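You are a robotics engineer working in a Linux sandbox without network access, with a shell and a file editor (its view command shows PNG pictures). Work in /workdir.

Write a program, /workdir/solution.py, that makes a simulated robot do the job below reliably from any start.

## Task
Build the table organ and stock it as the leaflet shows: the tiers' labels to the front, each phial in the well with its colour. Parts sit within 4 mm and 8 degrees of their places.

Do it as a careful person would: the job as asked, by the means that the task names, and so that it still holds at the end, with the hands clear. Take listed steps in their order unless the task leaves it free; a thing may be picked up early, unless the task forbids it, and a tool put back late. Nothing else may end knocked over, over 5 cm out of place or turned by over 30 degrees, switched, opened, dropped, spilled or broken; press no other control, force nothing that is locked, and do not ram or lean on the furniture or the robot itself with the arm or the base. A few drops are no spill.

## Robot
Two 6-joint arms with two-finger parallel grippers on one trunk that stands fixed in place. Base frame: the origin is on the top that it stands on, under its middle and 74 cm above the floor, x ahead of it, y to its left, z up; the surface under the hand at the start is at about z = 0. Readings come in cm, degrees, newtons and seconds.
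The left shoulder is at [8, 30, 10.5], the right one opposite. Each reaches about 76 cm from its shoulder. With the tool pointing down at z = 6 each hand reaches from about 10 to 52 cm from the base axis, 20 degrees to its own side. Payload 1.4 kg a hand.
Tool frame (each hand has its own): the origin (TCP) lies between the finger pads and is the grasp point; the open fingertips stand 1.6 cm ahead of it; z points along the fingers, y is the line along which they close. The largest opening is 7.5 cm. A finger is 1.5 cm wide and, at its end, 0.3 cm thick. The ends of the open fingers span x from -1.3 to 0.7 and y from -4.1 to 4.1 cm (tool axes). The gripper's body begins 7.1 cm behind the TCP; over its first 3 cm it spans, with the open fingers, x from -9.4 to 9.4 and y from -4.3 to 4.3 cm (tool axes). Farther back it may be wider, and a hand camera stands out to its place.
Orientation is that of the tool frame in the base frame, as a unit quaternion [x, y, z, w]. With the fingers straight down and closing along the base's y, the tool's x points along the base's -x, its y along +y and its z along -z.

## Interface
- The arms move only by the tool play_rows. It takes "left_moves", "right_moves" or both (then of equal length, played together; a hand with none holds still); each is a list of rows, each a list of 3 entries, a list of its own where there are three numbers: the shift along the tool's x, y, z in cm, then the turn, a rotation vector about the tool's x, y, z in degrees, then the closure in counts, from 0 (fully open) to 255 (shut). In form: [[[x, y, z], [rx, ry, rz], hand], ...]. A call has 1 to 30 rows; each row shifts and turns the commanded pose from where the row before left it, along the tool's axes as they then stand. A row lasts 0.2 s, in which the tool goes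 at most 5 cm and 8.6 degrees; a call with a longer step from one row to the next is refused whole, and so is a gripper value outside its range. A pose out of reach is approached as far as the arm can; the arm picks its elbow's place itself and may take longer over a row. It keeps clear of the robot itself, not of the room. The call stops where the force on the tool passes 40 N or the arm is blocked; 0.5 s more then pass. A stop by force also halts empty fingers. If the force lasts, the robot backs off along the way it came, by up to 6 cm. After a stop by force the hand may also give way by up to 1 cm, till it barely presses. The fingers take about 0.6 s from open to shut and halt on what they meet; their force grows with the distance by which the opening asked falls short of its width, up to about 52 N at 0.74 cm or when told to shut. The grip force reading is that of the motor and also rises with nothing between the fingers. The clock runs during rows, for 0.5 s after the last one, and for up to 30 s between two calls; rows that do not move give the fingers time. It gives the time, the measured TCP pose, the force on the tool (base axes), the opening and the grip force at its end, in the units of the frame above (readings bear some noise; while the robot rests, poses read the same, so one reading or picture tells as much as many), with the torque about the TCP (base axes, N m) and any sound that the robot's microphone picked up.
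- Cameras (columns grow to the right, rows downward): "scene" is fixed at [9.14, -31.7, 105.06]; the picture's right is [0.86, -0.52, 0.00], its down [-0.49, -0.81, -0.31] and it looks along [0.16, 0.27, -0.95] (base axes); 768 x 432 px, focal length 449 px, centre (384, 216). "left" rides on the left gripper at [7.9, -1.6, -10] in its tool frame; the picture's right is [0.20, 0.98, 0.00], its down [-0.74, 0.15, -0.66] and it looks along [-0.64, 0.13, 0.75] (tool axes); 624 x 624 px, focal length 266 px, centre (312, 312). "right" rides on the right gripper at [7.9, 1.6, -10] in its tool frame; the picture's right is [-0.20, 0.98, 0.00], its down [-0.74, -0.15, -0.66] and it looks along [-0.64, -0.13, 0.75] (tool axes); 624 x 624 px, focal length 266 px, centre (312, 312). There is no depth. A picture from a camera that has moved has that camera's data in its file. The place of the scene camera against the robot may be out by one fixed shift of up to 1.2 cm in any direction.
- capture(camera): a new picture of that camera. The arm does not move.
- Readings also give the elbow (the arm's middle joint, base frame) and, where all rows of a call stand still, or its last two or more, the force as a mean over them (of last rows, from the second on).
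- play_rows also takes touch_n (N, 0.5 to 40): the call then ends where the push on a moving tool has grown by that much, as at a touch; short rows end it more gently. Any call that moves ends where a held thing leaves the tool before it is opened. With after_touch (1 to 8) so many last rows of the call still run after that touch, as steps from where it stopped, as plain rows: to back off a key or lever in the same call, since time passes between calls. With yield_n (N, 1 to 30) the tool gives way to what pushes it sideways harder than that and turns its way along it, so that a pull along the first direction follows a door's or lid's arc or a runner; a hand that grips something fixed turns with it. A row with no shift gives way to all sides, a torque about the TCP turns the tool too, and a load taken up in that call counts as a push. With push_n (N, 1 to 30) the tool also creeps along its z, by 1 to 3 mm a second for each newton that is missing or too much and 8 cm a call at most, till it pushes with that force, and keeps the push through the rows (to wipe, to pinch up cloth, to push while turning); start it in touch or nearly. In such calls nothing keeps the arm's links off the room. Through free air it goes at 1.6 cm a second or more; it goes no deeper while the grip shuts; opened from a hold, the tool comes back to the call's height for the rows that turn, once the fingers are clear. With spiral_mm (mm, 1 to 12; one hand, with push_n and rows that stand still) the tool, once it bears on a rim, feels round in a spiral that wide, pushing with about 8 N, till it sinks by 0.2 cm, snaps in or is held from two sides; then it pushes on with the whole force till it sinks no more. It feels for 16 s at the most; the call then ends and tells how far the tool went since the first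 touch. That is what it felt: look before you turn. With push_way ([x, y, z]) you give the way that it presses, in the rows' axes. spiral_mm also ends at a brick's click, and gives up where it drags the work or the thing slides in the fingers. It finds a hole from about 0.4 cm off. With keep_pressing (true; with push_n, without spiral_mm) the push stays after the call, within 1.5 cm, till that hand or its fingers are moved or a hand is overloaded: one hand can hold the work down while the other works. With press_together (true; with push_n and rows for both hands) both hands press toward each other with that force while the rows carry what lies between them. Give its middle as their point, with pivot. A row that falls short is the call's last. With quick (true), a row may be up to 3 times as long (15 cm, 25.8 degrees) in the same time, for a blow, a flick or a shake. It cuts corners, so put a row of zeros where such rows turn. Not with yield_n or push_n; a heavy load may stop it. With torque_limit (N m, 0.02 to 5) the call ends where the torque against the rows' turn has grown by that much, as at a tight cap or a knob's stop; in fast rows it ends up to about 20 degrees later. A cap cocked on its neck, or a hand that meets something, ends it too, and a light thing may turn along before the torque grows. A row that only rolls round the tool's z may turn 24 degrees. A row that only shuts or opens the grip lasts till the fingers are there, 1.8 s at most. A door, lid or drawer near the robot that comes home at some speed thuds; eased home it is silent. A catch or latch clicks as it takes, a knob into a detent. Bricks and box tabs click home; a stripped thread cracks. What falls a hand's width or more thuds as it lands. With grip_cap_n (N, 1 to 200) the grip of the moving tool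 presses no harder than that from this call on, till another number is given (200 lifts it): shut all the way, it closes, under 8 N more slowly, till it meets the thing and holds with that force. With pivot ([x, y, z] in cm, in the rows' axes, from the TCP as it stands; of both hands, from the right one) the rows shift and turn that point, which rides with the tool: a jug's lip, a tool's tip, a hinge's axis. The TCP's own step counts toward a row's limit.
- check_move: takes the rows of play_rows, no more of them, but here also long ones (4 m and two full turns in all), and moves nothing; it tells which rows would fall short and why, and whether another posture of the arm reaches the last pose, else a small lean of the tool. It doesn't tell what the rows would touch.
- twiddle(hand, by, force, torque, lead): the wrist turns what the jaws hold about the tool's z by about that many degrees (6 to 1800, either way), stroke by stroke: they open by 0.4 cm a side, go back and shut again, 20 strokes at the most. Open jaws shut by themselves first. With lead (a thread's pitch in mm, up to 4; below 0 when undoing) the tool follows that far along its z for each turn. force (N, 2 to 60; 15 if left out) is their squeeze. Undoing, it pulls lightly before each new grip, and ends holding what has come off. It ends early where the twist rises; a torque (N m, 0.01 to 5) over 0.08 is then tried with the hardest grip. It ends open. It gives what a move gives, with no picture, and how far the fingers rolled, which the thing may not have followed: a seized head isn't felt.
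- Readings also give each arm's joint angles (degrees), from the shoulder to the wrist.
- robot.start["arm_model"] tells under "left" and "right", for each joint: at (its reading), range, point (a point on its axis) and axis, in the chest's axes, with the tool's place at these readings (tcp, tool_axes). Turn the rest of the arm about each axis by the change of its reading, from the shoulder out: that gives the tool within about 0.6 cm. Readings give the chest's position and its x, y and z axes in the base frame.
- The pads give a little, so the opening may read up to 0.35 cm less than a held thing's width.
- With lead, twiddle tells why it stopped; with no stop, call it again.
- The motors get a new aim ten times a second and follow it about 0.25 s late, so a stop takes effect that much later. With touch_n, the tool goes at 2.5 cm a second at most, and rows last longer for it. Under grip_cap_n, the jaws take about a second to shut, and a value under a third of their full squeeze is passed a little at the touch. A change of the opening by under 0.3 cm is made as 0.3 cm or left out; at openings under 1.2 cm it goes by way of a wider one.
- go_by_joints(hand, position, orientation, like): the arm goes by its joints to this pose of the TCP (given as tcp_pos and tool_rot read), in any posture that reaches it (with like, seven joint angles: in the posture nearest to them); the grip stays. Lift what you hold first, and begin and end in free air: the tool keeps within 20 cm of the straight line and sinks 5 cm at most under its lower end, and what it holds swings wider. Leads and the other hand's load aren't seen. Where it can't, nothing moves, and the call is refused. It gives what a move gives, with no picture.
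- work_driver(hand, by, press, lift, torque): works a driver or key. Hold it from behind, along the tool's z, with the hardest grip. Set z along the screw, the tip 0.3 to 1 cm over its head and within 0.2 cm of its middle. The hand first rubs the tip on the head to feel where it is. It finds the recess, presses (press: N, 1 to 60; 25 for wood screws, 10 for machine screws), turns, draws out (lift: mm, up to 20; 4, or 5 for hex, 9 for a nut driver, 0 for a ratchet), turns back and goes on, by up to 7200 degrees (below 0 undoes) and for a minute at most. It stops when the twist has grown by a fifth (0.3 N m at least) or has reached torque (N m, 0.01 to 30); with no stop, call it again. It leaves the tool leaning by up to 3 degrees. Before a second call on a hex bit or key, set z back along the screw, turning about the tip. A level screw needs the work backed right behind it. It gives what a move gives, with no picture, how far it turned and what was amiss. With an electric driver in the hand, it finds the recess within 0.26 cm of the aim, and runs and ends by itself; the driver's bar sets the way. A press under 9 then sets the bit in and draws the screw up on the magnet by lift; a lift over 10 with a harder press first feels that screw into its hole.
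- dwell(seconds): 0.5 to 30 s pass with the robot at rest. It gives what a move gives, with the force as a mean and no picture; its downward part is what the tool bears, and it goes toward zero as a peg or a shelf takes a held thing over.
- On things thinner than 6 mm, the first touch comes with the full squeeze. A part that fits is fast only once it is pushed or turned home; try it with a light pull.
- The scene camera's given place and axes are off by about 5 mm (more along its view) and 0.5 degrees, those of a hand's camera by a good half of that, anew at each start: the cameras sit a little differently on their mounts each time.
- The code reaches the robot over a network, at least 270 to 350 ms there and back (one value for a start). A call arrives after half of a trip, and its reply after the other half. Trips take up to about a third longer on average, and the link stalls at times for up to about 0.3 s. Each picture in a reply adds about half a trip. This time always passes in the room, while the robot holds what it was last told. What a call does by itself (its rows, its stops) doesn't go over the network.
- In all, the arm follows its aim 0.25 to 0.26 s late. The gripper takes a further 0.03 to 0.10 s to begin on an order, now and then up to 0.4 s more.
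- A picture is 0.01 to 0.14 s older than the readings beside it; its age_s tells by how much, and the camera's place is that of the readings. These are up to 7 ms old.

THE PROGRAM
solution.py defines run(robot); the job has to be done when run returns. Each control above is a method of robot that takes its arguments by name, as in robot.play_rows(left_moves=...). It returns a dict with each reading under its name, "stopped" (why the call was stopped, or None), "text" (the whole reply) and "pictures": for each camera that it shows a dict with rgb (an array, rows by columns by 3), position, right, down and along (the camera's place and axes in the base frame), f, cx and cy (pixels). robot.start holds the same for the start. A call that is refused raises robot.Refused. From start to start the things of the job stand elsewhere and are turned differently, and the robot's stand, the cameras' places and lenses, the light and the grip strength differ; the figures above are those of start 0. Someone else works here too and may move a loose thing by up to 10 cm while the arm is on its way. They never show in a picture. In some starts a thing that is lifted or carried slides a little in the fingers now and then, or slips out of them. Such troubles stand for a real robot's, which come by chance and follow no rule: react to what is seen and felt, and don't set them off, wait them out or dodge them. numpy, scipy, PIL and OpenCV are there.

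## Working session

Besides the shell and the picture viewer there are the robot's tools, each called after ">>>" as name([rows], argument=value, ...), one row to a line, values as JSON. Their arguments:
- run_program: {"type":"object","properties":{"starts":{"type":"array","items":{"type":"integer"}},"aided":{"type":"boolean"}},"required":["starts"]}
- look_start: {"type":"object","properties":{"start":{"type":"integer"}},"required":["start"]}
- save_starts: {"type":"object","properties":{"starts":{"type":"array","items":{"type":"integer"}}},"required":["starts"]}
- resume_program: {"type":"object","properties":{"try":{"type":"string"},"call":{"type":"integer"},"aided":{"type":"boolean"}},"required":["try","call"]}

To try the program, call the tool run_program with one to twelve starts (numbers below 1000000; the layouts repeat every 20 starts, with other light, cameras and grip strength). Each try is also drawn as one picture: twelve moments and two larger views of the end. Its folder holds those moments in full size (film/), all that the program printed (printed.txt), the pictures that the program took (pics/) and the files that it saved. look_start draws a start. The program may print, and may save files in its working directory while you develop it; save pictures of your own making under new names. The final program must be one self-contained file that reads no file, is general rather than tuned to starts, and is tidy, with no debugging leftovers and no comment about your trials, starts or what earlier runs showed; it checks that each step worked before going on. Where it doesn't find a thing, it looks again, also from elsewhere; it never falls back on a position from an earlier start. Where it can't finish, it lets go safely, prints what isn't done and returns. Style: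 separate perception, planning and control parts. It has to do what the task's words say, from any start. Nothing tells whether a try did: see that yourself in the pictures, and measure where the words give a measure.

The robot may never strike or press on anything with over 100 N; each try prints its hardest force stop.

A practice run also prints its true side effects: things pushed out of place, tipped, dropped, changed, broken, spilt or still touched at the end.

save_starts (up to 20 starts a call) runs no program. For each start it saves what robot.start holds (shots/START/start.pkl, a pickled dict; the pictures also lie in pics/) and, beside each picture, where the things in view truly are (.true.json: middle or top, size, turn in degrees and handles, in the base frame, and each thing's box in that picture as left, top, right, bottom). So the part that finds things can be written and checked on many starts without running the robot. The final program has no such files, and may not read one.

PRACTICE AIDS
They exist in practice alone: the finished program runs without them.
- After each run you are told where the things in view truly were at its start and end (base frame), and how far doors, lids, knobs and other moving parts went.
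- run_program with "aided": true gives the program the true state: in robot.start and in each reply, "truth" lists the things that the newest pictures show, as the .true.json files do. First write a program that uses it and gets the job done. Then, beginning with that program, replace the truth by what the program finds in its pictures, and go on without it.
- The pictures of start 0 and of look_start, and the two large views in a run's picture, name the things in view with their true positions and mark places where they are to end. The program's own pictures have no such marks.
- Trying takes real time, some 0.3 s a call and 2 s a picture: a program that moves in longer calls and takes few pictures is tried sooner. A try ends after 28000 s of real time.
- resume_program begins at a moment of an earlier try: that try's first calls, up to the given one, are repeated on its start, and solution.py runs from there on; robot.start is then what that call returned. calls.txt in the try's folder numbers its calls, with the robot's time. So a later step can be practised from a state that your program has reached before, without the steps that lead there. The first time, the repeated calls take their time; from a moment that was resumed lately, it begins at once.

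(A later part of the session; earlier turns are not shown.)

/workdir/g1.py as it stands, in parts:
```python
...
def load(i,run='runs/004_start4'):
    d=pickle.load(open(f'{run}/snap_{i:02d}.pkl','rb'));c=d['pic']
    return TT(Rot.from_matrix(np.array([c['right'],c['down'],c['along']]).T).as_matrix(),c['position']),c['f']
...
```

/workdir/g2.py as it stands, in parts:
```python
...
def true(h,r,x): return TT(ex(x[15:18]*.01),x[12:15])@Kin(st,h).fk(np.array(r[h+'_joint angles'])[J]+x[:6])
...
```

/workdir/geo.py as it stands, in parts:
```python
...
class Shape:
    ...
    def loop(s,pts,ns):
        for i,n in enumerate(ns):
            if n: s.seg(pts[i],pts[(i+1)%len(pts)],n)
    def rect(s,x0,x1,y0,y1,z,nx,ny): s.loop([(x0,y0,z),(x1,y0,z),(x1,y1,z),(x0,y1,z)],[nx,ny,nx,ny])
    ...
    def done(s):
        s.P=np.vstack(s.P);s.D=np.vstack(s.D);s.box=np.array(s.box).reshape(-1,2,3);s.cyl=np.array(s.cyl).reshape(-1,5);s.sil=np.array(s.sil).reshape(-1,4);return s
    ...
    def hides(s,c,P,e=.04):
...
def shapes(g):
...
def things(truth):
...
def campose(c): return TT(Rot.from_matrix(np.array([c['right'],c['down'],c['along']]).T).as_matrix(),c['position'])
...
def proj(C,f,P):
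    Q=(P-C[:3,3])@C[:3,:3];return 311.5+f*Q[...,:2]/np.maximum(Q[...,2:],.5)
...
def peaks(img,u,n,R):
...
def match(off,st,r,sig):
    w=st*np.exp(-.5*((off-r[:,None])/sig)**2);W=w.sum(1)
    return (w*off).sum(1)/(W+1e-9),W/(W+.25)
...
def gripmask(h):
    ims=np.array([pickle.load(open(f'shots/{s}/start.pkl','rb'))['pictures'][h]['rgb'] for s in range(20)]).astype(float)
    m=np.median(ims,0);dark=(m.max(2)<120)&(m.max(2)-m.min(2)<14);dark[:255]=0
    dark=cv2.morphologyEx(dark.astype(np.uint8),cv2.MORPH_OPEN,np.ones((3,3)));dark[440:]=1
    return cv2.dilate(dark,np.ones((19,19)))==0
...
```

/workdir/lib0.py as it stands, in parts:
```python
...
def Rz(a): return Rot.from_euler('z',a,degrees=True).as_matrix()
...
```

```bash
cd /workdir; cat ke2.py; cat g3.py; cat G.json; cat sv.py; cat vw.py; cat tab.py
```

```text
from geo import *
np.set_printoptions(suppress=True,linewidth=200)
# linear model comparison of the arm's error
data=[]
for run in['runs/004_start4','runs/005_start0','runs/005_start9','runs/005_start12']:
    st=pickle.load(open(f"shots/{int(run.split('start')[-1])%20}/start.pkl",'rb'));cams=pickle.load(open(f'{run}/cams.pkl','rb'))
    for h in('right','left'):
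        k=Kin(st,h);D=[];mir=np.diag([1,-1,1,-1,1,-1]) if h=='left' else np.eye(6)
        for i,C in cams.items():
            d=pickle.load(open(f'{run}/snap_{i:02d}.pkl','rb'))
            if d['h']!=h: continue
            q=np.array(d['r'][h+'_joint angles'])[J];T,Jm=k.fk(q,True);C0=campose(d['pic']);c=C0[:3,3]
            sk=lambda v:np.cross(np.eye(3),v)
            Jc=Jm.copy();Jc[:3]+=np.cross(Jm[3:].T,c-T[:3,3]).T
            e=np.r_[C[:3,3]-c,rv(C[:3,:3]@C0[:3,:3].T)]
            Bm=np.zeros((6,6));Bm[:3,:3]=T[:3,:3];Bm[3:,3:]=T[:3,:3]*.01745
            Bb=np.eye(6);Bb[:3,3:]=-sk(c-k.pt[0]*[1,1,0]);Bb[:,3:]*=.01745
            com=T[:3,3]+T[:3,:3]@[-4,0,-11];Jg=Jm[:3]+np.cross(Jm[3:].T,com-T[:3,3]).T;tau=-Jg[2]/30
            rad=np.array([com[0]-6,com[1]-k.pt[0][1],0]);ax=np.cross([0,0,1],rad)/30
            a2,a3=np.radians(q[1]),np.radians(q[1]+q[2]-13.76);ra=rad/np.linalg.norm(rad)
            F=dict(dq=Jc*.01745,mount=Bm@mir,base=Bb@mir,grav=(Jc*tau*.01745)[:,1:],arm=np.c_[Jc[:,1]*np.sin(a2),Jc[:,2]*np.sin(a3)]*.01745,bend=(Bb[:,3:]@ax)[:,None],
                   sgn=(Jc*np.tanh(tau*20)*.01745)[:,3:],gain=Jc*.01745*(q-[20,10,85,70,90,0])/50,link=np.r_[np.c_[ra*np.sin(a2)+[0,0,np.cos(a2)],ra*np.sin(a3)+[0,0,np.cos(a3)]],np.zeros((3,2))])
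            D.append((e,F))
        data.append(D)
sg=np.r_[[.03]*3,[.0015]*3]
def fit(own,shared,pr,verbose=False):
    ns=sum(data[0][0][1][k].shape[1] for k in shared);no=sum(data[0][0][1][k].shape[1] for k in own);n=ns+no*len(data);A=[];y=[]
    for a,D in enumerate(data):
        for e,F in D:
            r=np.zeros((6,n));r[:,:ns]=np.hstack([F[k] for k in shared]);r[:,ns+a*no:ns+(a+1)*no]=np.hstack([F[k] for k in own]);A.append(r/sg[:,None]);y.append(e/sg)
    A=np.array(A);y=np.array(y);L=np.diag(np.r_[np.full(ns,.1),np.tile(np.concatenate([1/np.array(pr[k])**2*np.ones(data[0][0][1][k].shape[1]) for k in own]),len(data))])
    H=np.einsum('nij,nik->jk',A,A)+L;Hi=np.linalg.inv(H);x=Hi@np.einsum('nij,ni->j',A,y);r=y-A@x
    loo=np.array([np.linalg.solve(np.eye(6)-a@Hi@a.T,b) for a,b in zip(A,r)])*sg*[1,1,1,57.3,57.3,57.3]
    print(own,shared,'loo',loo.std(0).round(3))
    if verbose: print(x[:ns].round(2));print(x[ns:].reshape(len(data),-1).round(2))
pr=dict(dq=1.5,mount=[.25]*3+[.3]*3,base=[.3]*3+[.5]*3,grav=.3,gain=.3,link=.1,sgn=.2,bend=.2)
o=['dq','mount','base']
fit(o,['base'],pr)
for k in['grav','arm','bend','sgn','gain','link']: fit(o,['base',k],pr)
for k in['grav','gain','link','sgn']: fit(o+[k],['base',k],pr)
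fit(o,['dq','base','grav'],pr,True)
from geo import *
np.set_printoptions(suppress=True,linewidth=200)
Xn={}
for h,s in(('left',-1),('right',1)):
    a=np.array([-0.6426,-s*0.1330,0.7546]);r=np.array([-s*0.2027,0.9792,0]);a/=np.linalg.norm(a);r-=a*(a@r);r/=np.linalg.norm(r)
    Xn[h]=TT(np.array([r,np.cross(a,r),a]).T,[7.85,s*1.62,-9.96])
V=[];ids={}
for s in range(20):
    d=pickle.load(open(f'shots/{s}/start.pkl','rb'))
    for h in('left','right'): V.append((ids.setdefault((s,h),len(ids)),h,d[h+'_gripper_width'],d['pictures'][h]['rgb']))
for s in(0,9,12):
    for i in list(range(18,26))+[0,1,3,13,14]:
        d=pickle.load(open(f'runs/005_start{s}/snap_{i:02d}.pkl','rb'));V.append((ids[s,d['h']],d['h'],d['r'][d['h']+'_gripper_width'],d['pic']['rgb']))
V=[(i,h,w,cv2.GaussianBlur(im.astype(np.float32),(0,0),.6)) for i,h,w,im in V]
g0=np.array([.7,1.3,.15,.75,2.3,2.3,-.9,-4.8,-.55,-1.7,-2.9,-4.2,.75]);g=g0.copy();M=np.zeros((len(ids),6))
def model(g,h,w):
    x,zt,t0,t1,t2,t3,z1,z2,f0,f1,f2,f3,x2=g;s=Shape()
    for k in(-1,1):
        if k==(-1 if h=='left' else 1) and w<4: continue
        P=lambda x,t,z:(x,k*(w/2+t),z)
        s.loop([P(x,t0,zt),P(x,t1,z1),P(x2,t2,z2),P(x2,t3,-6.3)],[10,16,6])
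        if w>4: s.loop([P(x,0,zt),P(f0,0,zt),P(f1,0,-.5),P(f2,0,-2.1),P(f3,0,-3.7)],[5,8,8,6])
    s.done();return s.P,s.D
for sig in(5,4,3,3,2,2,1.5,1,1,1,.7,.7):
    n_=len(g)+M.size;H=np.diag(np.r_[np.full(len(g),30.),np.tile([16,16,16,1/.0044**2,1/.0044**2,1/.0044**2],len(ids))]);b=-H@np.r_[g-g0,M.ravel()];W=[]
    for i,h,w,img in V:
        C=move(Xn[h],M[i]);P,D=model(g,h,w);u=proj(C,266.4,P);t=proj(C,266.4,P+.01*D)-u;t/=np.linalg.norm(t,axis=1)[:,None];n=t[:,::-1]*[1,-1]
        off,st=peaks(img,u,n,int(2.5*sig+2));m,wt=match(off,st,np.zeros(len(u)),sig);Jf=np.zeros((len(u),n_))
        Jf[:,len(g)+6*i:len(g)+6*i+6]=camjac(C,266.4,P,n)
        for k in range(len(g)): Jf[:,k]=((proj(C,266.4,model(g+np.eye(len(g))[k]*1e-3,h,w)[0])-u)*n).sum(1)/1e-3
        H+=Jf.T@(Jf*wt[:,None]);b+=Jf.T@(wt*m);W.append((wt.mean(),np.sqrt((wt*m*m).sum()/wt.sum())))
    x=np.linalg.solve(H,b);g+=x[:len(g)];M+=x[len(g):].reshape(-1,6)
print(np.mean(W,0),np.min(W,0),g.round(2));print(M.mean(0).round(3),M.std(0).round(3))
for s in(0,4,9,12):
    for h in('right','left'): print(s,h,(M[ids[s,h],:3]@Xn[h][:3,:3]).round(2))
ims=[]
for i,h,w,img in V[40:48]:
    im=cv2.resize(img.astype(np.uint8)[:,:,::-1],None,fx=2,fy=2)
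    for p in proj(move(Xn[h],M[i]),266.4,model(g,h,w)[0]): cv2.circle(im,tuple(np.round(((p+.5)*2-.5)*8).astype(int)),12,(0,255,255),-1,cv2.LINE_AA,3)
    ims.append(im[::-1,::-1][300:760,200:1100])
a=pickle.load(open('runs/005_start12/snap_06.pkl','rb'))['pic']['rgb'][::-1,::-1,::-1][300:530,80:530];b=pickle.load(open('shots/8/start.pkl','rb'))['pictures']['left']['rgb'][::-1,::-1,::-1][170:400,170:620]
cv2.imwrite('v/a.png',np.vstack([np.hstack([ims[3],ims[4]]),np.hstack([cv2.resize(a,None,fx=2,fy=2),cv2.resize(b,None,fx=2,fy=2)])]))
{"pl_h": 1.5530183686551942, "pl_x0": -11.447613092039948, "pl_x1": 11.399871665301506, "pl_y": 10.937084739075816, "ch_y": 8.797973682202375, "ch_w": 1.2446940595953153, "ch_in": 0.547450516063472, "ch_top": 0.9, "ch_cz": 2.5496857900907335, "ch_x0": -7.097074318714411, "ch_x1": 11.099334961309633, "ch_e": 0.5415871313599857, "ch_h": 2.7335521964261122, "ring_x": -9.187023594516317, "ring_ri": 1.5433370005482303, "ring_ro": 1.6945399779706067, "ring_h": 2.319636177302939, "s_x1": -3.5854104994866107, "s_x2": 1.425216514117519, "s_x3": 6.341596761315612, "s_z1": 2.348417027886316, "s_z2": 4.951653175666558, "s_z3": 7.540573424054974, "s_a": 6.93848871869486, "s_b": 7.887485523763555, "s_zs": 12.473138914444656, "s_t": 0.48763527390577693, "s_l": 8.470526876213626, "s_h": 14.927952033854556, "pin1": -6.190658711739918, "pin2": -1.1893488751138268, "pin3": 3.8142055988724075, "pin_r": 0.330757512403938, "pin_h": 1.2054530226425864, "c_l": 10.357791964000487, "c_t": 0.3598512605715881, "c_h": 4.288585576958734, "c_b0": 7.566680163542717, "c_b1": 8.139516477848032, "c_bz": 1.3535272483952725, "c_bt": 0.6613264311741918, "c_bh": 4.322088966834225, "t_l": 9.989397206538614, "t_w": 2.296838050993848, "t_h": 1.6333011854802155, "t_hx": 8.800686553612973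, "t_hr": 0.4042506814710346, "t_wx": 5.000787425335004, "t_wr": 1.4063413294407883, "p_r": 1.3403204718111665, "p_z0": 0.11347841609996556, "p_z1": 3.610558135052513, "p_cr": 1.0496006640584075, "p_c0": 4.265748169583074, "p_c1": 5.90517211438925, "p_l0": 1.216699842737179, "p_l1": 3.1, "o_r": 1.4012717163790336, "o_ri": 1.1468457625557673, "o_h": 3.3696623632696494, "b_x0": 21.063343881595916, "b_x1": 47.842830959662315, "b_y0": -48.284438511876836, "b_y1": 31.907269866995556, "k1": -0.002134234391806311, "df": -0.008017706596312983, "cx": 0.01740658699721925, "cy": 0.03300020679172317}import sys,cv2,numpy as np,pickle
# sv.py out scale cols run ids(:crop)...   pictures turned by 180
out,sc,cols,run=sys.argv[1],float(sys.argv[2]),int(sys.argv[3]),sys.argv[4]
ims=[]
for f in sys.argv[5:]:
    crop=None
    if ':' in f: f,c=f.split(':'); crop=list(map(int,c.split(',')))
    i=pickle.load(open(f'{run}/snap_{int(f):02d}.pkl','rb'))['pic']['rgb'][::-1,::-1,::-1]
    if crop: i=i[crop[1]:crop[3],crop[0]:crop[2]]
    i=cv2.resize(i,None,fx=sc,fy=sc,interpolation=cv2.INTER_CUBIC if sc>1 else cv2.INTER_AREA)
    cv2.putText(i,f,(3,18),0,0.7,(0,255,255),2)
    ims.append(i)
h=max(i.shape[0] for i in ims);w=max(i.shape[1] for i in ims)
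ims=[cv2.copyMakeBorder(i,0,h-i.shape[0],0,w-i.shape[1],0) for i in ims]
while len(ims)%cols: ims.append(np.zeros_like(ims[0]))
cv2.imwrite('v/'+out+'.png',np.vstack([np.hstack(ims[k:k+cols]) for k in range(0,len(ims),cols)]))
import sys,cv2,numpy as np
# usage: vw.py out scale cols files...  (rotates hand pictures by 180)
out,sc,cols=sys.argv[1],float(sys.argv[2]),int(sys.argv[3])
ims=[]
for f in sys.argv[4:]:
    crop=None
    if ':' in f: f,c=f.split(':'); crop=list(map(int,c.split(',')))
    i=cv2.imread(f)
    if crop: i=i[crop[1]:crop[3],crop[0]:crop[2]]
    if 'scene' not in f and 'film' not in f and 'NOROT' not in out: i=i[::-1,::-1]
    i=cv2.resize(i,None,fx=sc,fy=sc,interpolation=cv2.INTER_CUBIC if sc>1 else cv2.INTER_AREA)
    cv2.putText(i,f.split('/')[-1],(3,14),0,0.5,(0,255,255),1)
    ims.append(i)
h=max(i.shape[0] for i in ims);w=max(i.shape[1] for i in ims)
ims=[cv2.copyMakeBorder(i,0,h-i.shape[0],0,w-i.shape[1],0) for i in ims]
while len(ims)%cols: ims.append(np.zeros_like(ims[0]))
cv2.imwrite('v/'+out+'.png',np.vstack([np.hstack(ims[k:k+cols]) for k in range(0,len(ims),cols)]))
import json,pickle,glob,numpy as np,sys
for s in map(int,sys.argv[1:]):
    T={}
    for c in ['scene','left','right']:
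        for t in json.load(open(f'shots/{s}/pics/000_{c}.true.json'))['things']:
            T[(t['name'],tuple(t['centre']))]=t
    d=pickle.load(open(f'shots/{s}/start.pkl','rb'))
    p=d['pictures']
    print('---',s,'scene',p['scene']['position'],p['scene']['f'], d['left_tcp_pos'][2],d['right_tcp_pos'][2])
    o=[];ph=[]
    for k,t in sorted(T.items()):
        c=t['centre']
        if 'phial' in t['name']: ph.append(f"{t['name'][:3]} {c[0]},{c[1]}"+(f",{c[2]}" if c[2]!=4.2 else ''))
        else: o.append(f"{t['name'].replace('stepped organ ','').replace('organ ','').replace(' note tier','').replace('china blotter ','').replace(' board','')} {c[0]},{c[1]},{c[2]} y{t['yaw']:.0f}"+(f" T{t['tilt']}" if t['tilt'] else ''))
    print(' | '.join(o)); print(' | '.join(ph))
```

View /workdir/start0/pics/000_scene.png

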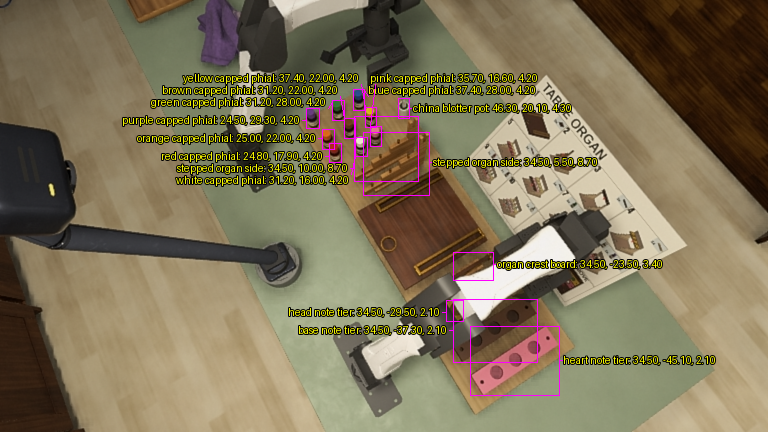

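```bash
cd /workdir; ls runs/005_start0 runs/004_start4 runs/005_start0/pics | head -120; python sv.py a 0.6 4 runs/005_start0 0 1 2 3 4 5 6 7 8 9 10 11; python - <<'E'
import pickle,json
d=pickle.load(open('shots/0/start.pkl','rb'))
print(d.keys()); print(json.dumps(d['arm_model']))
print(d['text'])
print(json.load(open('shots/0/pics/000_right.true.json'))['things'][:2])
E
```

```text
runs/004_start4:
calls.txt
cams.pkl
film
film.png
pics
printed.txt
snap_00.pkl
snap_01.pkl
snap_02.pkl
snap_03.pkl
snap_04.pkl
snap_05.pkl
snap_06.pkl
snap_07.pkl
snap_08.pkl
snap_09.pkl
snap_10.pkl
snap_11.pkl
snap_12.pkl
snap_13.pkl
snap_14.pkl
snap_15.pkl
snap_16.pkl
snap_17.pkl
snap_18.pkl
snap_19.pkl
snap_20.pkl
snap_21.pkl
snap_22.pkl
snap_23.pkl
snap_24.pkl
snap_25.pkl
snap_26.pkl
snap_27.pkl
snap_28.pkl
snap_29.pkl
snap_30.pkl
snap_31.pkl
solution.py

runs/005_start0:
calls.txt
cams.pkl
film
film.png
other_28.pkl
other_29.pkl
other_30.pkl
pics
printed.txt
snap_00.pkl
snap_01.pkl
snap_02.pkl
snap_03.pkl
snap_04.pkl
snap_05.pkl
snap_06.pkl
snap_07.pkl
snap_08.pkl
snap_09.pkl
snap_10.pkl
snap_11.pkl
snap_12.pkl
snap_13.pkl
snap_14.pkl
snap_15.pkl
snap_16.pkl
snap_17.pkl
snap_18.pkl
snap_19.pkl
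snap_20.pkl
snap_21.pkl
snap_22.pkl
snap_23.pkl
snap_24.pkl
snap_25.pkl
snap_26.pkl
snap_27.pkl
snap_28.pkl
snap_29.pkl
snap_30.pkl
solution.py

runs/005_start0/pics:
000_left.json
000_left.png
000_right.json
000_right.png
000_scene.json
000_scene.png
002_left.json
002_left.png
004_right.json
004_right.png
007_right.json
007_right.png
009_right.json
009_right.png
012_right.json
012_right.png
014_right.json
014_right.png
017_right.json
017_right.png
019_right.json
019_right.png
022_right.json
022_right.png
024_right.json
024_right.png
027_left.json
027_left.png
029_left.json
029_left.png
032_left.json
032_left.png
034_left.json
034_left.png
037_left.json
dict_keys(['stopped', 'text', 't', 'left_tcp_pos', 'left_tool_rot', 'left_ft_force', 'left_torque', 'left_gripper_width', 'left_grip_force', 'left_joint angles', 'left_elbow', 'right_tcp_pos', 'right_tool_rot', 'right_ft_force', 'right_torque', 'right_gripper_width', 'right_grip_force', 'right_joint angles', 'right_elbow', 'chest position', 'chest axes', 'pictures', 'arm_model'])
{"left": {"at": [0.24, 24.85, 0.0, 73.25, 81.8, 89.84, 0.33], "range": [[-148.0, 173.0], [-88.0, 118.0], [0.0, 0.0], [2.0, 175.0], [-88.0, 88.0], [2.0, 178.0], [-118.0, 118.0]], "point": [[6.0, 30.0, -4.09], [8.0, 29.99, 0.0], [8.0, 29.99, 0.0], [19.09, 29.94, 23.96], [44.19, 29.84, 26.45], [48.16, 29.83, 19.06], [44.21, 29.83, 15.52]], "axis": [[0.0, 0.0, -1.0], [0.0041, 1.0, 0.0], [0.0, 0.0, 0.0], [0.0041, 1.0, 0.0], [0.0041, 1.0, 0.0], [1.0, -0.0041, 0.0018], [-0.0018, 0.0028, 1.0]], "slides": [false, false, false, false, false, false, false], "tcp": [39.84, 29.79, 2.41], "tool_axes": [[-1.0, -0.0017, -0.0018], [-0.0017, 1.0, -0.0028], [0.0018, -0.0028, -1.0]]}, "right": {"at": [0.19, 24.91, 0.0, 72.76, 82.17, 89.76, 0.29], "range": [[-148.0,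 173.0], [-88.0, 118.0], [0.0, 0.0], [2.0, 175.0], [-88.0, 88.0], [2.0, 178.0], [-118.0, 118.0]], "point": [[6.0, -30.0, -4.09], [8.0, -29.99, 0.0], [8.0, -29.99, 0.0], [19.12, -29.95, 23.95], [44.2, -29.87, 26.63], [48.17, -29.86, 19.24], [44.23, -29.86, 15.7]], "axis": [[0.0, 0.0, 1.0], [-0.0033, 1.0, 0.0], [0.0, 0.0, 0.0], [-0.0033, 1.0, 0.0], [-0.0033, 1.0, 0.0], [-1.0, -0.0033, -0.0029], [0.0028, 0.0042, -1.0]], "slides": [false, false, false, false, false, false, false], "tcp": [39.87, -29.8, 2.58], "tool_axes": [[-1.0, 0.0017, -0.0028], [0.0017, 1.0, 0.0042], [0.0028, 0.0042, -1.0]]}}
t: 0.0
left_tcp_pos: [39.83, 29.79, 12.9]
left_tool_rot: [-0.001, 1.0, -0.002, 0.001]
left_ft_force: [-0.5, -0.2, 0.3]
left_torque: [0.01, 0.04, 0.03]
left_gripper_width: 7.5
left_grip_force: 0.1
left_joint angles: [0.2, 24.8, 0.0, 73.2, 81.8, 89.8, 0.3]
left_elbow: [19.1, 29.91, 34.5]
right_tcp_pos: [39.87, -29.79, 13.09]
right_tool_rot: [0.001, 1.0, 0.002, 0.002]
right_ft_force: [-0.2, 0.6, 0.0]
right_torque: [-0.02, 0.02, -0.04]
right_gripper_width: 7.5
right_grip_force: 0.0
right_joint angles: [0.2, 24.9, 0.0, 72.8, 82.2, 89.8, 0.3]
right_elbow: [19.09, -30.01, 34.39]
chest position: [-0.01, -0.01, 10.49]
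chest axes: [[1.0, 0.0, 0.0], [0.0, 1.0, 0.0], [0.0, 0.0, 1.0]]
[{'name': 'stepped organ side', 'centre': [34.5, 5.5, 8.7], 'size': [1.0, 17.0, 15.0], 'yaw': -90.0, 'tilt': 0, 'foot_top_z': [1.2, 16.2]}, {'name': 'stepped organ side', 'centre': [34.5, 10.0, 8.7], 'size': [1.0, 17.0, 15.0], 'yaw': -90.0, 'tilt': 0, 'foot_top_z': [1.2, 16.2]}]
```

View /workdir/v/a.png

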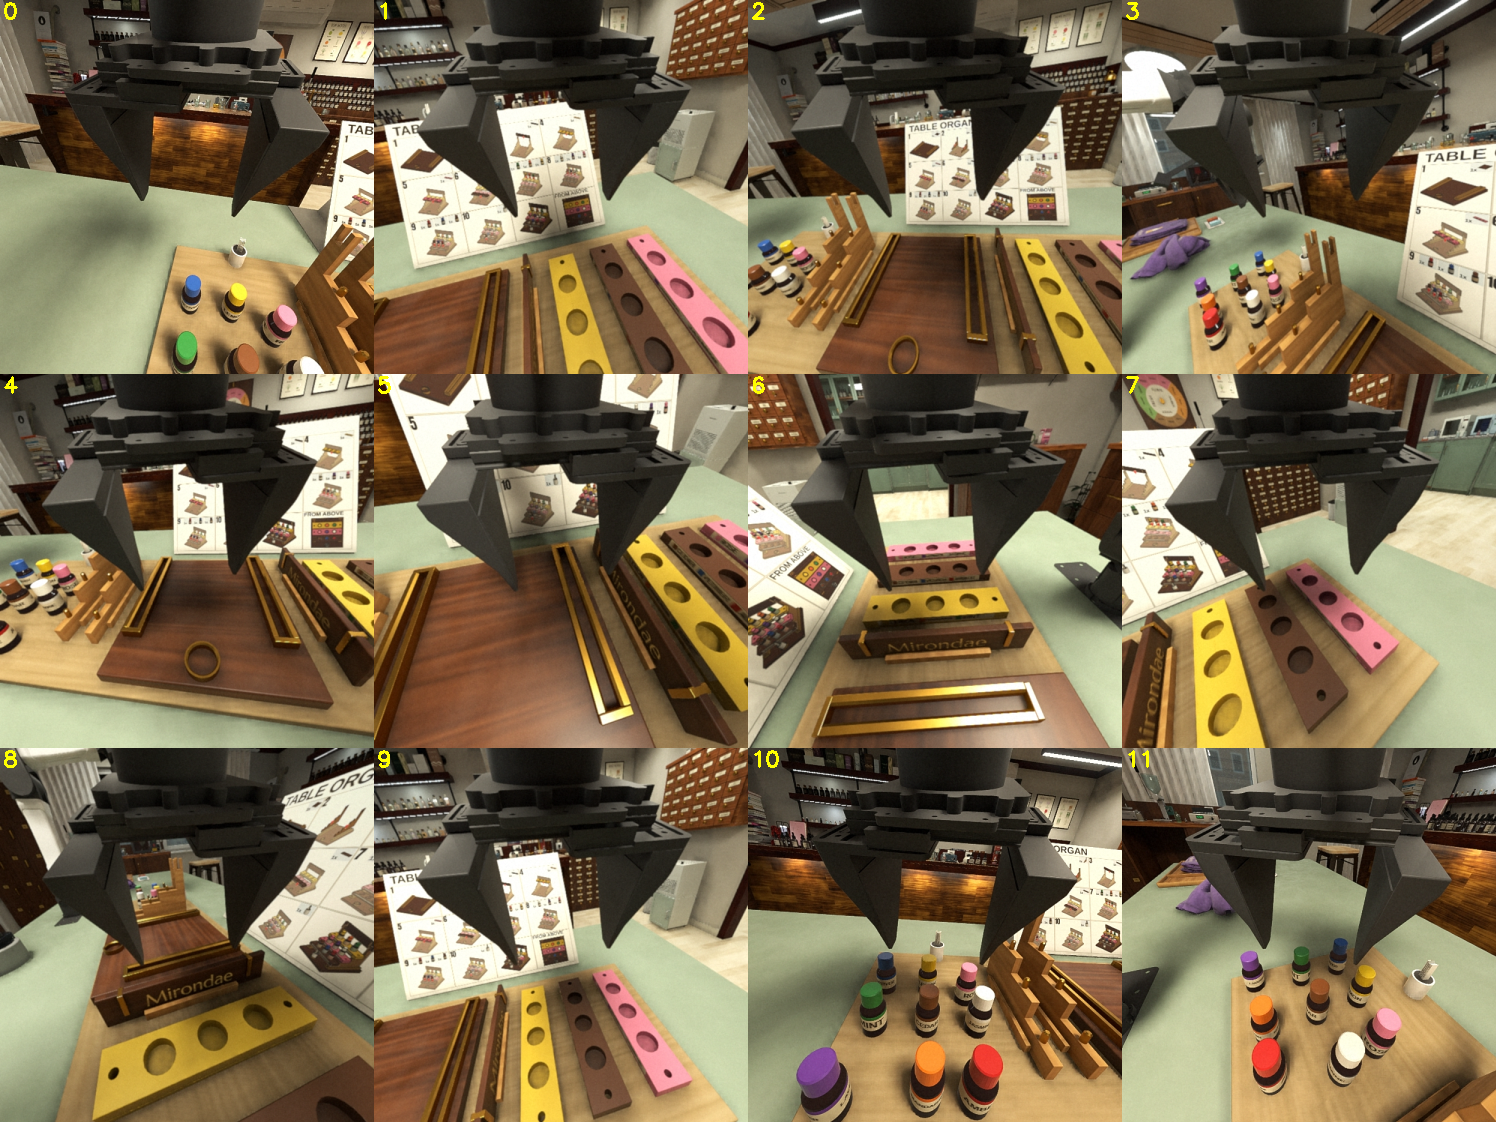

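```bash
cd /workdir; df -h . | tail -1; python - <<'E'
import pickle,numpy as np,cv2
from geo import *
np.set_printoptions(suppress=True,precision=3,linewidth=200)
for s in (0,3,7,11,17):
    d=pickle.load(open(f'shots/{s}/start.pkl','rb'))
    print(s,d['chest position'],d['arm_model']['left']['point'][0],d['arm_model']['right']['point'][0],d['left_tcp_pos'],d['right_tcp_pos'])
print({k:v for k,v in d['pictures']['left'].items() if k!='rgb'})
ims=[]
for s in (1,2,4,8,11,15,16,19):
    d=pickle.load(open(f'shots/{s}/start.pkl','rb'));p=d['pictures']['scene'];C=campose(p)
    xs=np.arange(75,10,-.2);ys=np.arange(50,-65,-.2);X,Y=np.meshgrid(xs,ys,indexing='ij');P=np.stack([X,Y,0*X+1],-1)
    Q=(P-C[:3,3])@C[:3,:3];u=(np.array([p['cx'],p['cy']])+p['f']*Q[...,:2]/Q[...,2:]).astype(np.float32)
    im=cv2.remap(p['rgb'][:,:,::-1].copy(),u[...,0].copy(),u[...,1].copy(),cv2.INTER_CUBIC);cv2.putText(im,str(s),(3,18),0,.7,(0,255,255),2);ims.append(im)
cv2.imwrite('v/a.png',np.vstack([np.hstack(ims[i:i+2]) for i in range(0,8,2)]))
E
python sv.py b 1.5 2 runs/005_start0 2:200,150,560,400 4:100,100,560,450 6:100,300,560,520 3:150,250,624,624
```

```text
/dev/vda        252G  1.9G   80G   3% /
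0 [-0.01, -0.01, 10.49] [6.0, 30.0, -4.09] [6.0, -30.0, -4.09] [39.83, 29.79, 12.9] [39.87, -29.79, 13.09]
3 [-0.01, -0.01, 10.49] [6.0, 30.0, -4.09] [6.0, -30.0, -4.09] [39.69, 29.77, 13.16] [39.86, -29.77, 13.08]
7 [0.0, -0.0, 10.51] [6.0, 30.0, -4.09] [6.0, -30.0, -4.09] [39.78, 29.78, 13.08] [39.98, -29.81, 13.03]
11 [0.0, -0.0, 10.5] [6.0, 30.0, -4.09] [6.0, -30.0, -4.09] [39.95, 29.76, 11.16] [39.98, -29.81, 13.06]
17 [0.01, 0.01, 10.49] [6.0, 30.0, -4.09] [6.0, -30.0, -4.09] [39.87, 29.8, 13.12] [39.83, -29.79, 13.09]
{'position': array([31.95, 28.11, 23.12]), 'right': array([-0.205,  0.979, -0.005]), 'down': array([0.737, 0.158, 0.657]), 'along': array([ 0.644,  0.131, -0.754]), 'f': 266.4, 'cx': 312.0, 'cy': 312.0, 'age_s': 0.095}
```

View /workdir/v/a.png

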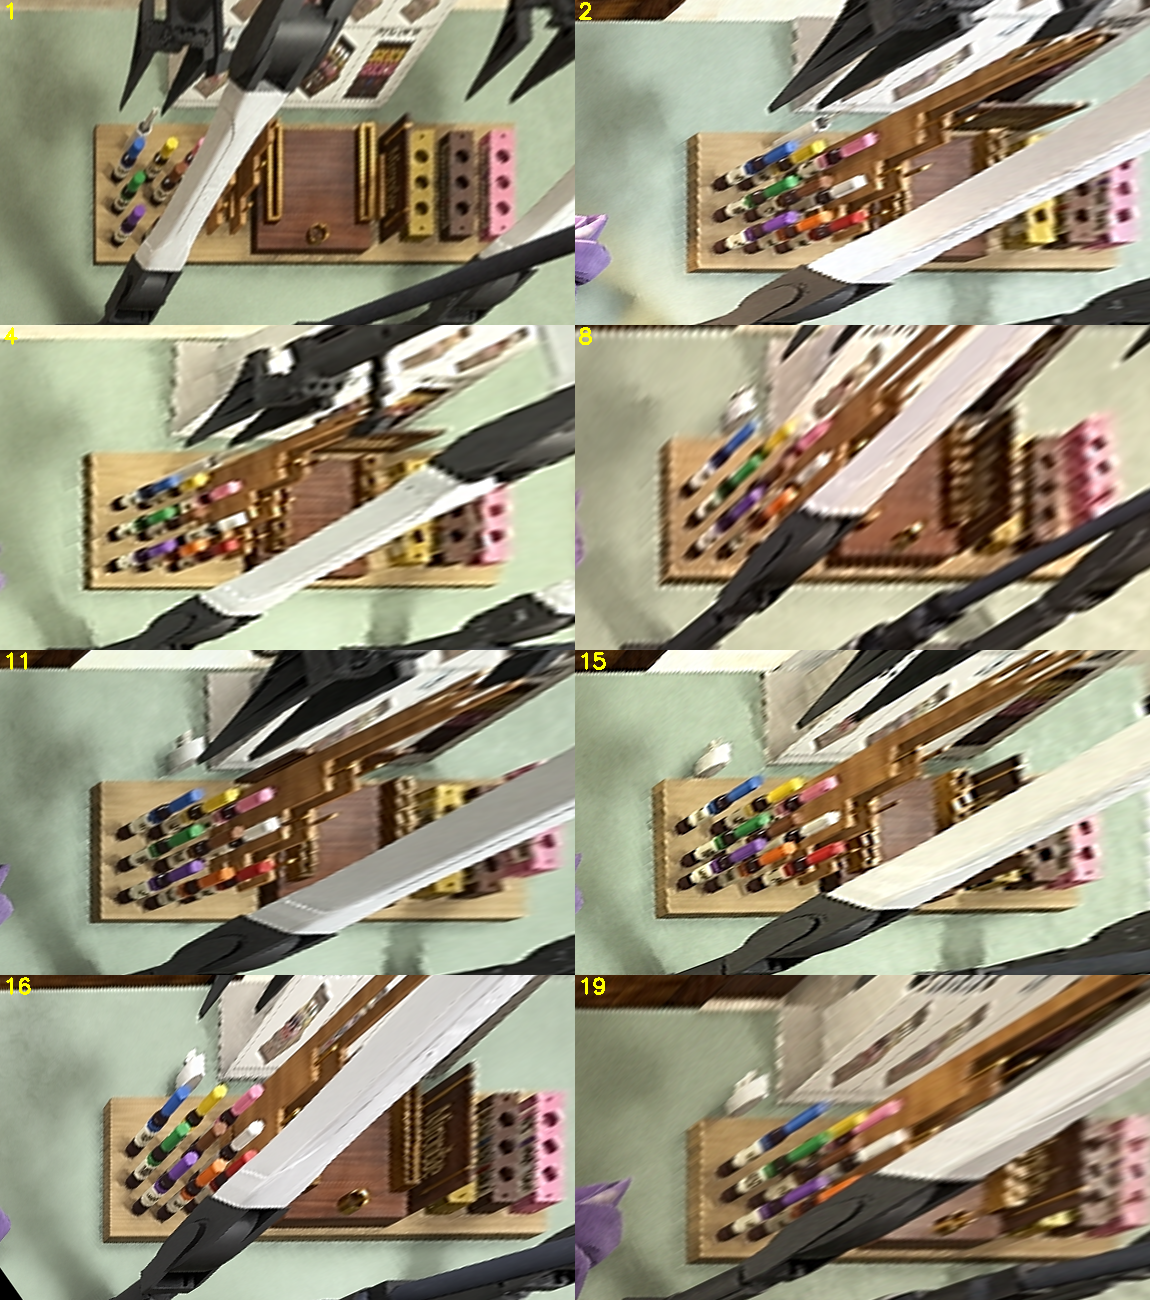

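View /workdir/v/b.png

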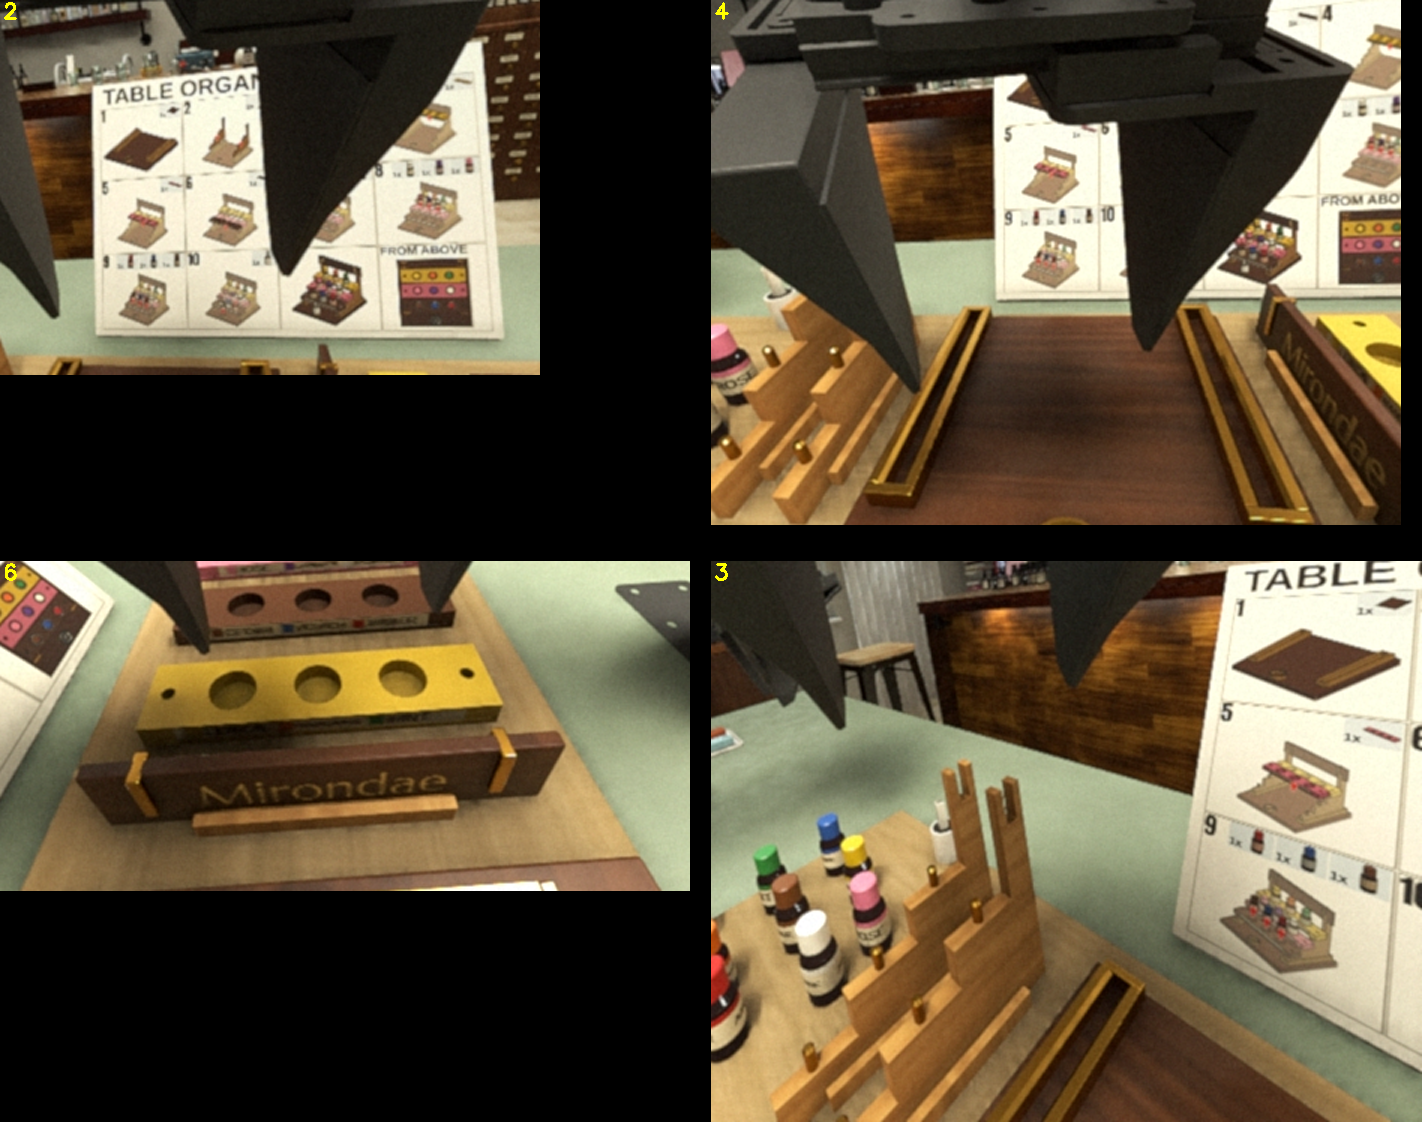

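```bash
cd /workdir; cat > lf.py <<'E'
from geo import *
from scipy.optimize import least_squares
np.set_printoptions(suppress=True,precision=2,linewidth=200)
run='runs/005_start0';cams=pickle.load(open(f'{run}/cams.pkl','rb'))
def px(u,off,o=(0,0)): return 623-((np.array(u,float)-o)/1.5+off)
U=px([(93,85),(481,41),(504,337),(96,335)],(200,150))
def corners(p):
    x,y,yaw,W,H,lean=p;s,c=np.sin(np.radians(lean)),np.cos(np.radians(lean))
    return np.array([(H*s,W/2,.2+H*c),(H*s,-W/2,.2+H*c),(0,-W/2,.2),(0,W/2,.2)])@Rz(yaw).T+[x,y,0]
r=least_squares(lambda p:(proj(cams[2],266.4,corners(p))-U).ravel(),[50,-18,0,40,30,25]);print(r.x,r.fun)
S=shapes(json.load(open('G.json')));M={h:gripmask(h) for h in('left','right')}
for run in('runs/005_start0','runs/005_start9','runs/005_start12','runs/004_start4'):
  cams=pickle.load(open(f'{run}/cams.pkl','rb'));V=[]
  for i,C in cams.items():
    d=pickle.load(open(f'{run}/snap_{i:02d}.pkl','rb'));V.append((C,cv2.GaussianBlur(d['pic']['rgb'].astype(np.float32),(0,0),.6),M[d['h']]))
  th=things(pickle.load(open(f'{run}/snap_00.pkl','rb'))['truth'])
  def mod(p):
    s=Shape();s.loop(corners(p),[20]*4);s.done();return s.P,s.D
  def fit(p,mod,sigs,VV):
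   for sig in sigs:
    H=np.eye(len(p))*1e-1;b=np.zeros(len(p));W=[]
    for C,img,m in VV:
        P,D=mod(p);u=proj(C,266.4,P);ok=(u>4).all(1)&(u<619).all(1);ok[ok]=m[u[ok,1].astype(int),u[ok,0].astype(int)]
        for k,T in th: ok[ok]=~S[k].hides((C[:3,3]-T[:3,3])@T[:3,:3],(P[ok]-T[:3,3])@T[:3,:3])
        if ok.sum()<3: continue
        t=proj(C,266.4,P+.01*D)-u;t/=np.linalg.norm(t,axis=1)[:,None]+1e-9;n=t[:,::-1]*[1,-1]
        off,st=peaks(img,u[ok],n[ok],int(2.5*sig+2));mm,w=match(off,st,np.zeros(ok.sum()),sig)
        Jf=np.stack([((proj(C,266.4,mod(p+np.eye(len(p))[k]*1e-3)[0])-u)*n).sum(1)[ok]/1e-3 for k in range(len(p))],1)
        H+=Jf.T@(Jf*w[:,None]);b+=Jf.T@(w*mm);W+=list(w)
    p=p+np.linalg.solve(H,b)
   return p,np.mean(W)
  if run.endswith('t0'): p0,q=fit(r.x,mod,(3,2,1.5,1,1),V);print(p0,q)
  else:
    res=[fit(np.r_[x,y,p0[2:]],mod,(8,5,2),V[:12]) for x in(50,53) for y in range(-24,2,3)];p,q=max(res,key=lambda t:t[1]);print(*fit(p,mod,(3,2,1.5,1,1),V))
  def rack(p):
    s=Shape()
    for y,a in((5.5,0),(10,0),(-23.5,1)):
      for k in(-1,1):
        l,i,o,h=p[4*a:4*a+4];x=34.5+th[0][1][0,3];yy=y+th[0][1][1,3];s.rect(x-l,x+l,yy+k*i,yy+k*o,1.2+h,12,2)
    s.done();return s.P,s.D
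  if 'start4' not in run: print('racks',*fit(np.array([6,.6,1.1,1,6,.5,1.,1]),rack,(4,3,2,1.5,1,1,.7),V))
E
python lf.py
```

```text
[ 52.3  -21.01  -0.36  42.42  30.34  29.92] [ 0.14 -0.35  0.12  0.28 -0.08 -0.15 -0.18  0.19]
[ 52.12 -20.94  -0.32  42.28  30.17  29.24] 0.7586305561175446
racks [5.99 0.69 1.24 1.14 6.02 0.57 1.15 1.13] 0.7455088039277732
[50.44 -6.26 -0.33 42.11 30.15 29.06] 0.7564199350702837
racks [6.01 0.73 1.26 1.17 6.02 0.59 1.16 1.15] 0.7479682242676904
[50.84 -6.78  0.53 41.26 29.95 28.14] 0.6697231337543725
racks [6.   0.73 1.25 1.17 6.02 0.6  1.16 1.15] 0.7515914517257468
[51.09 -7.64 -2.6  41.42 29.09 24.  ] 0.5117831817654475
```

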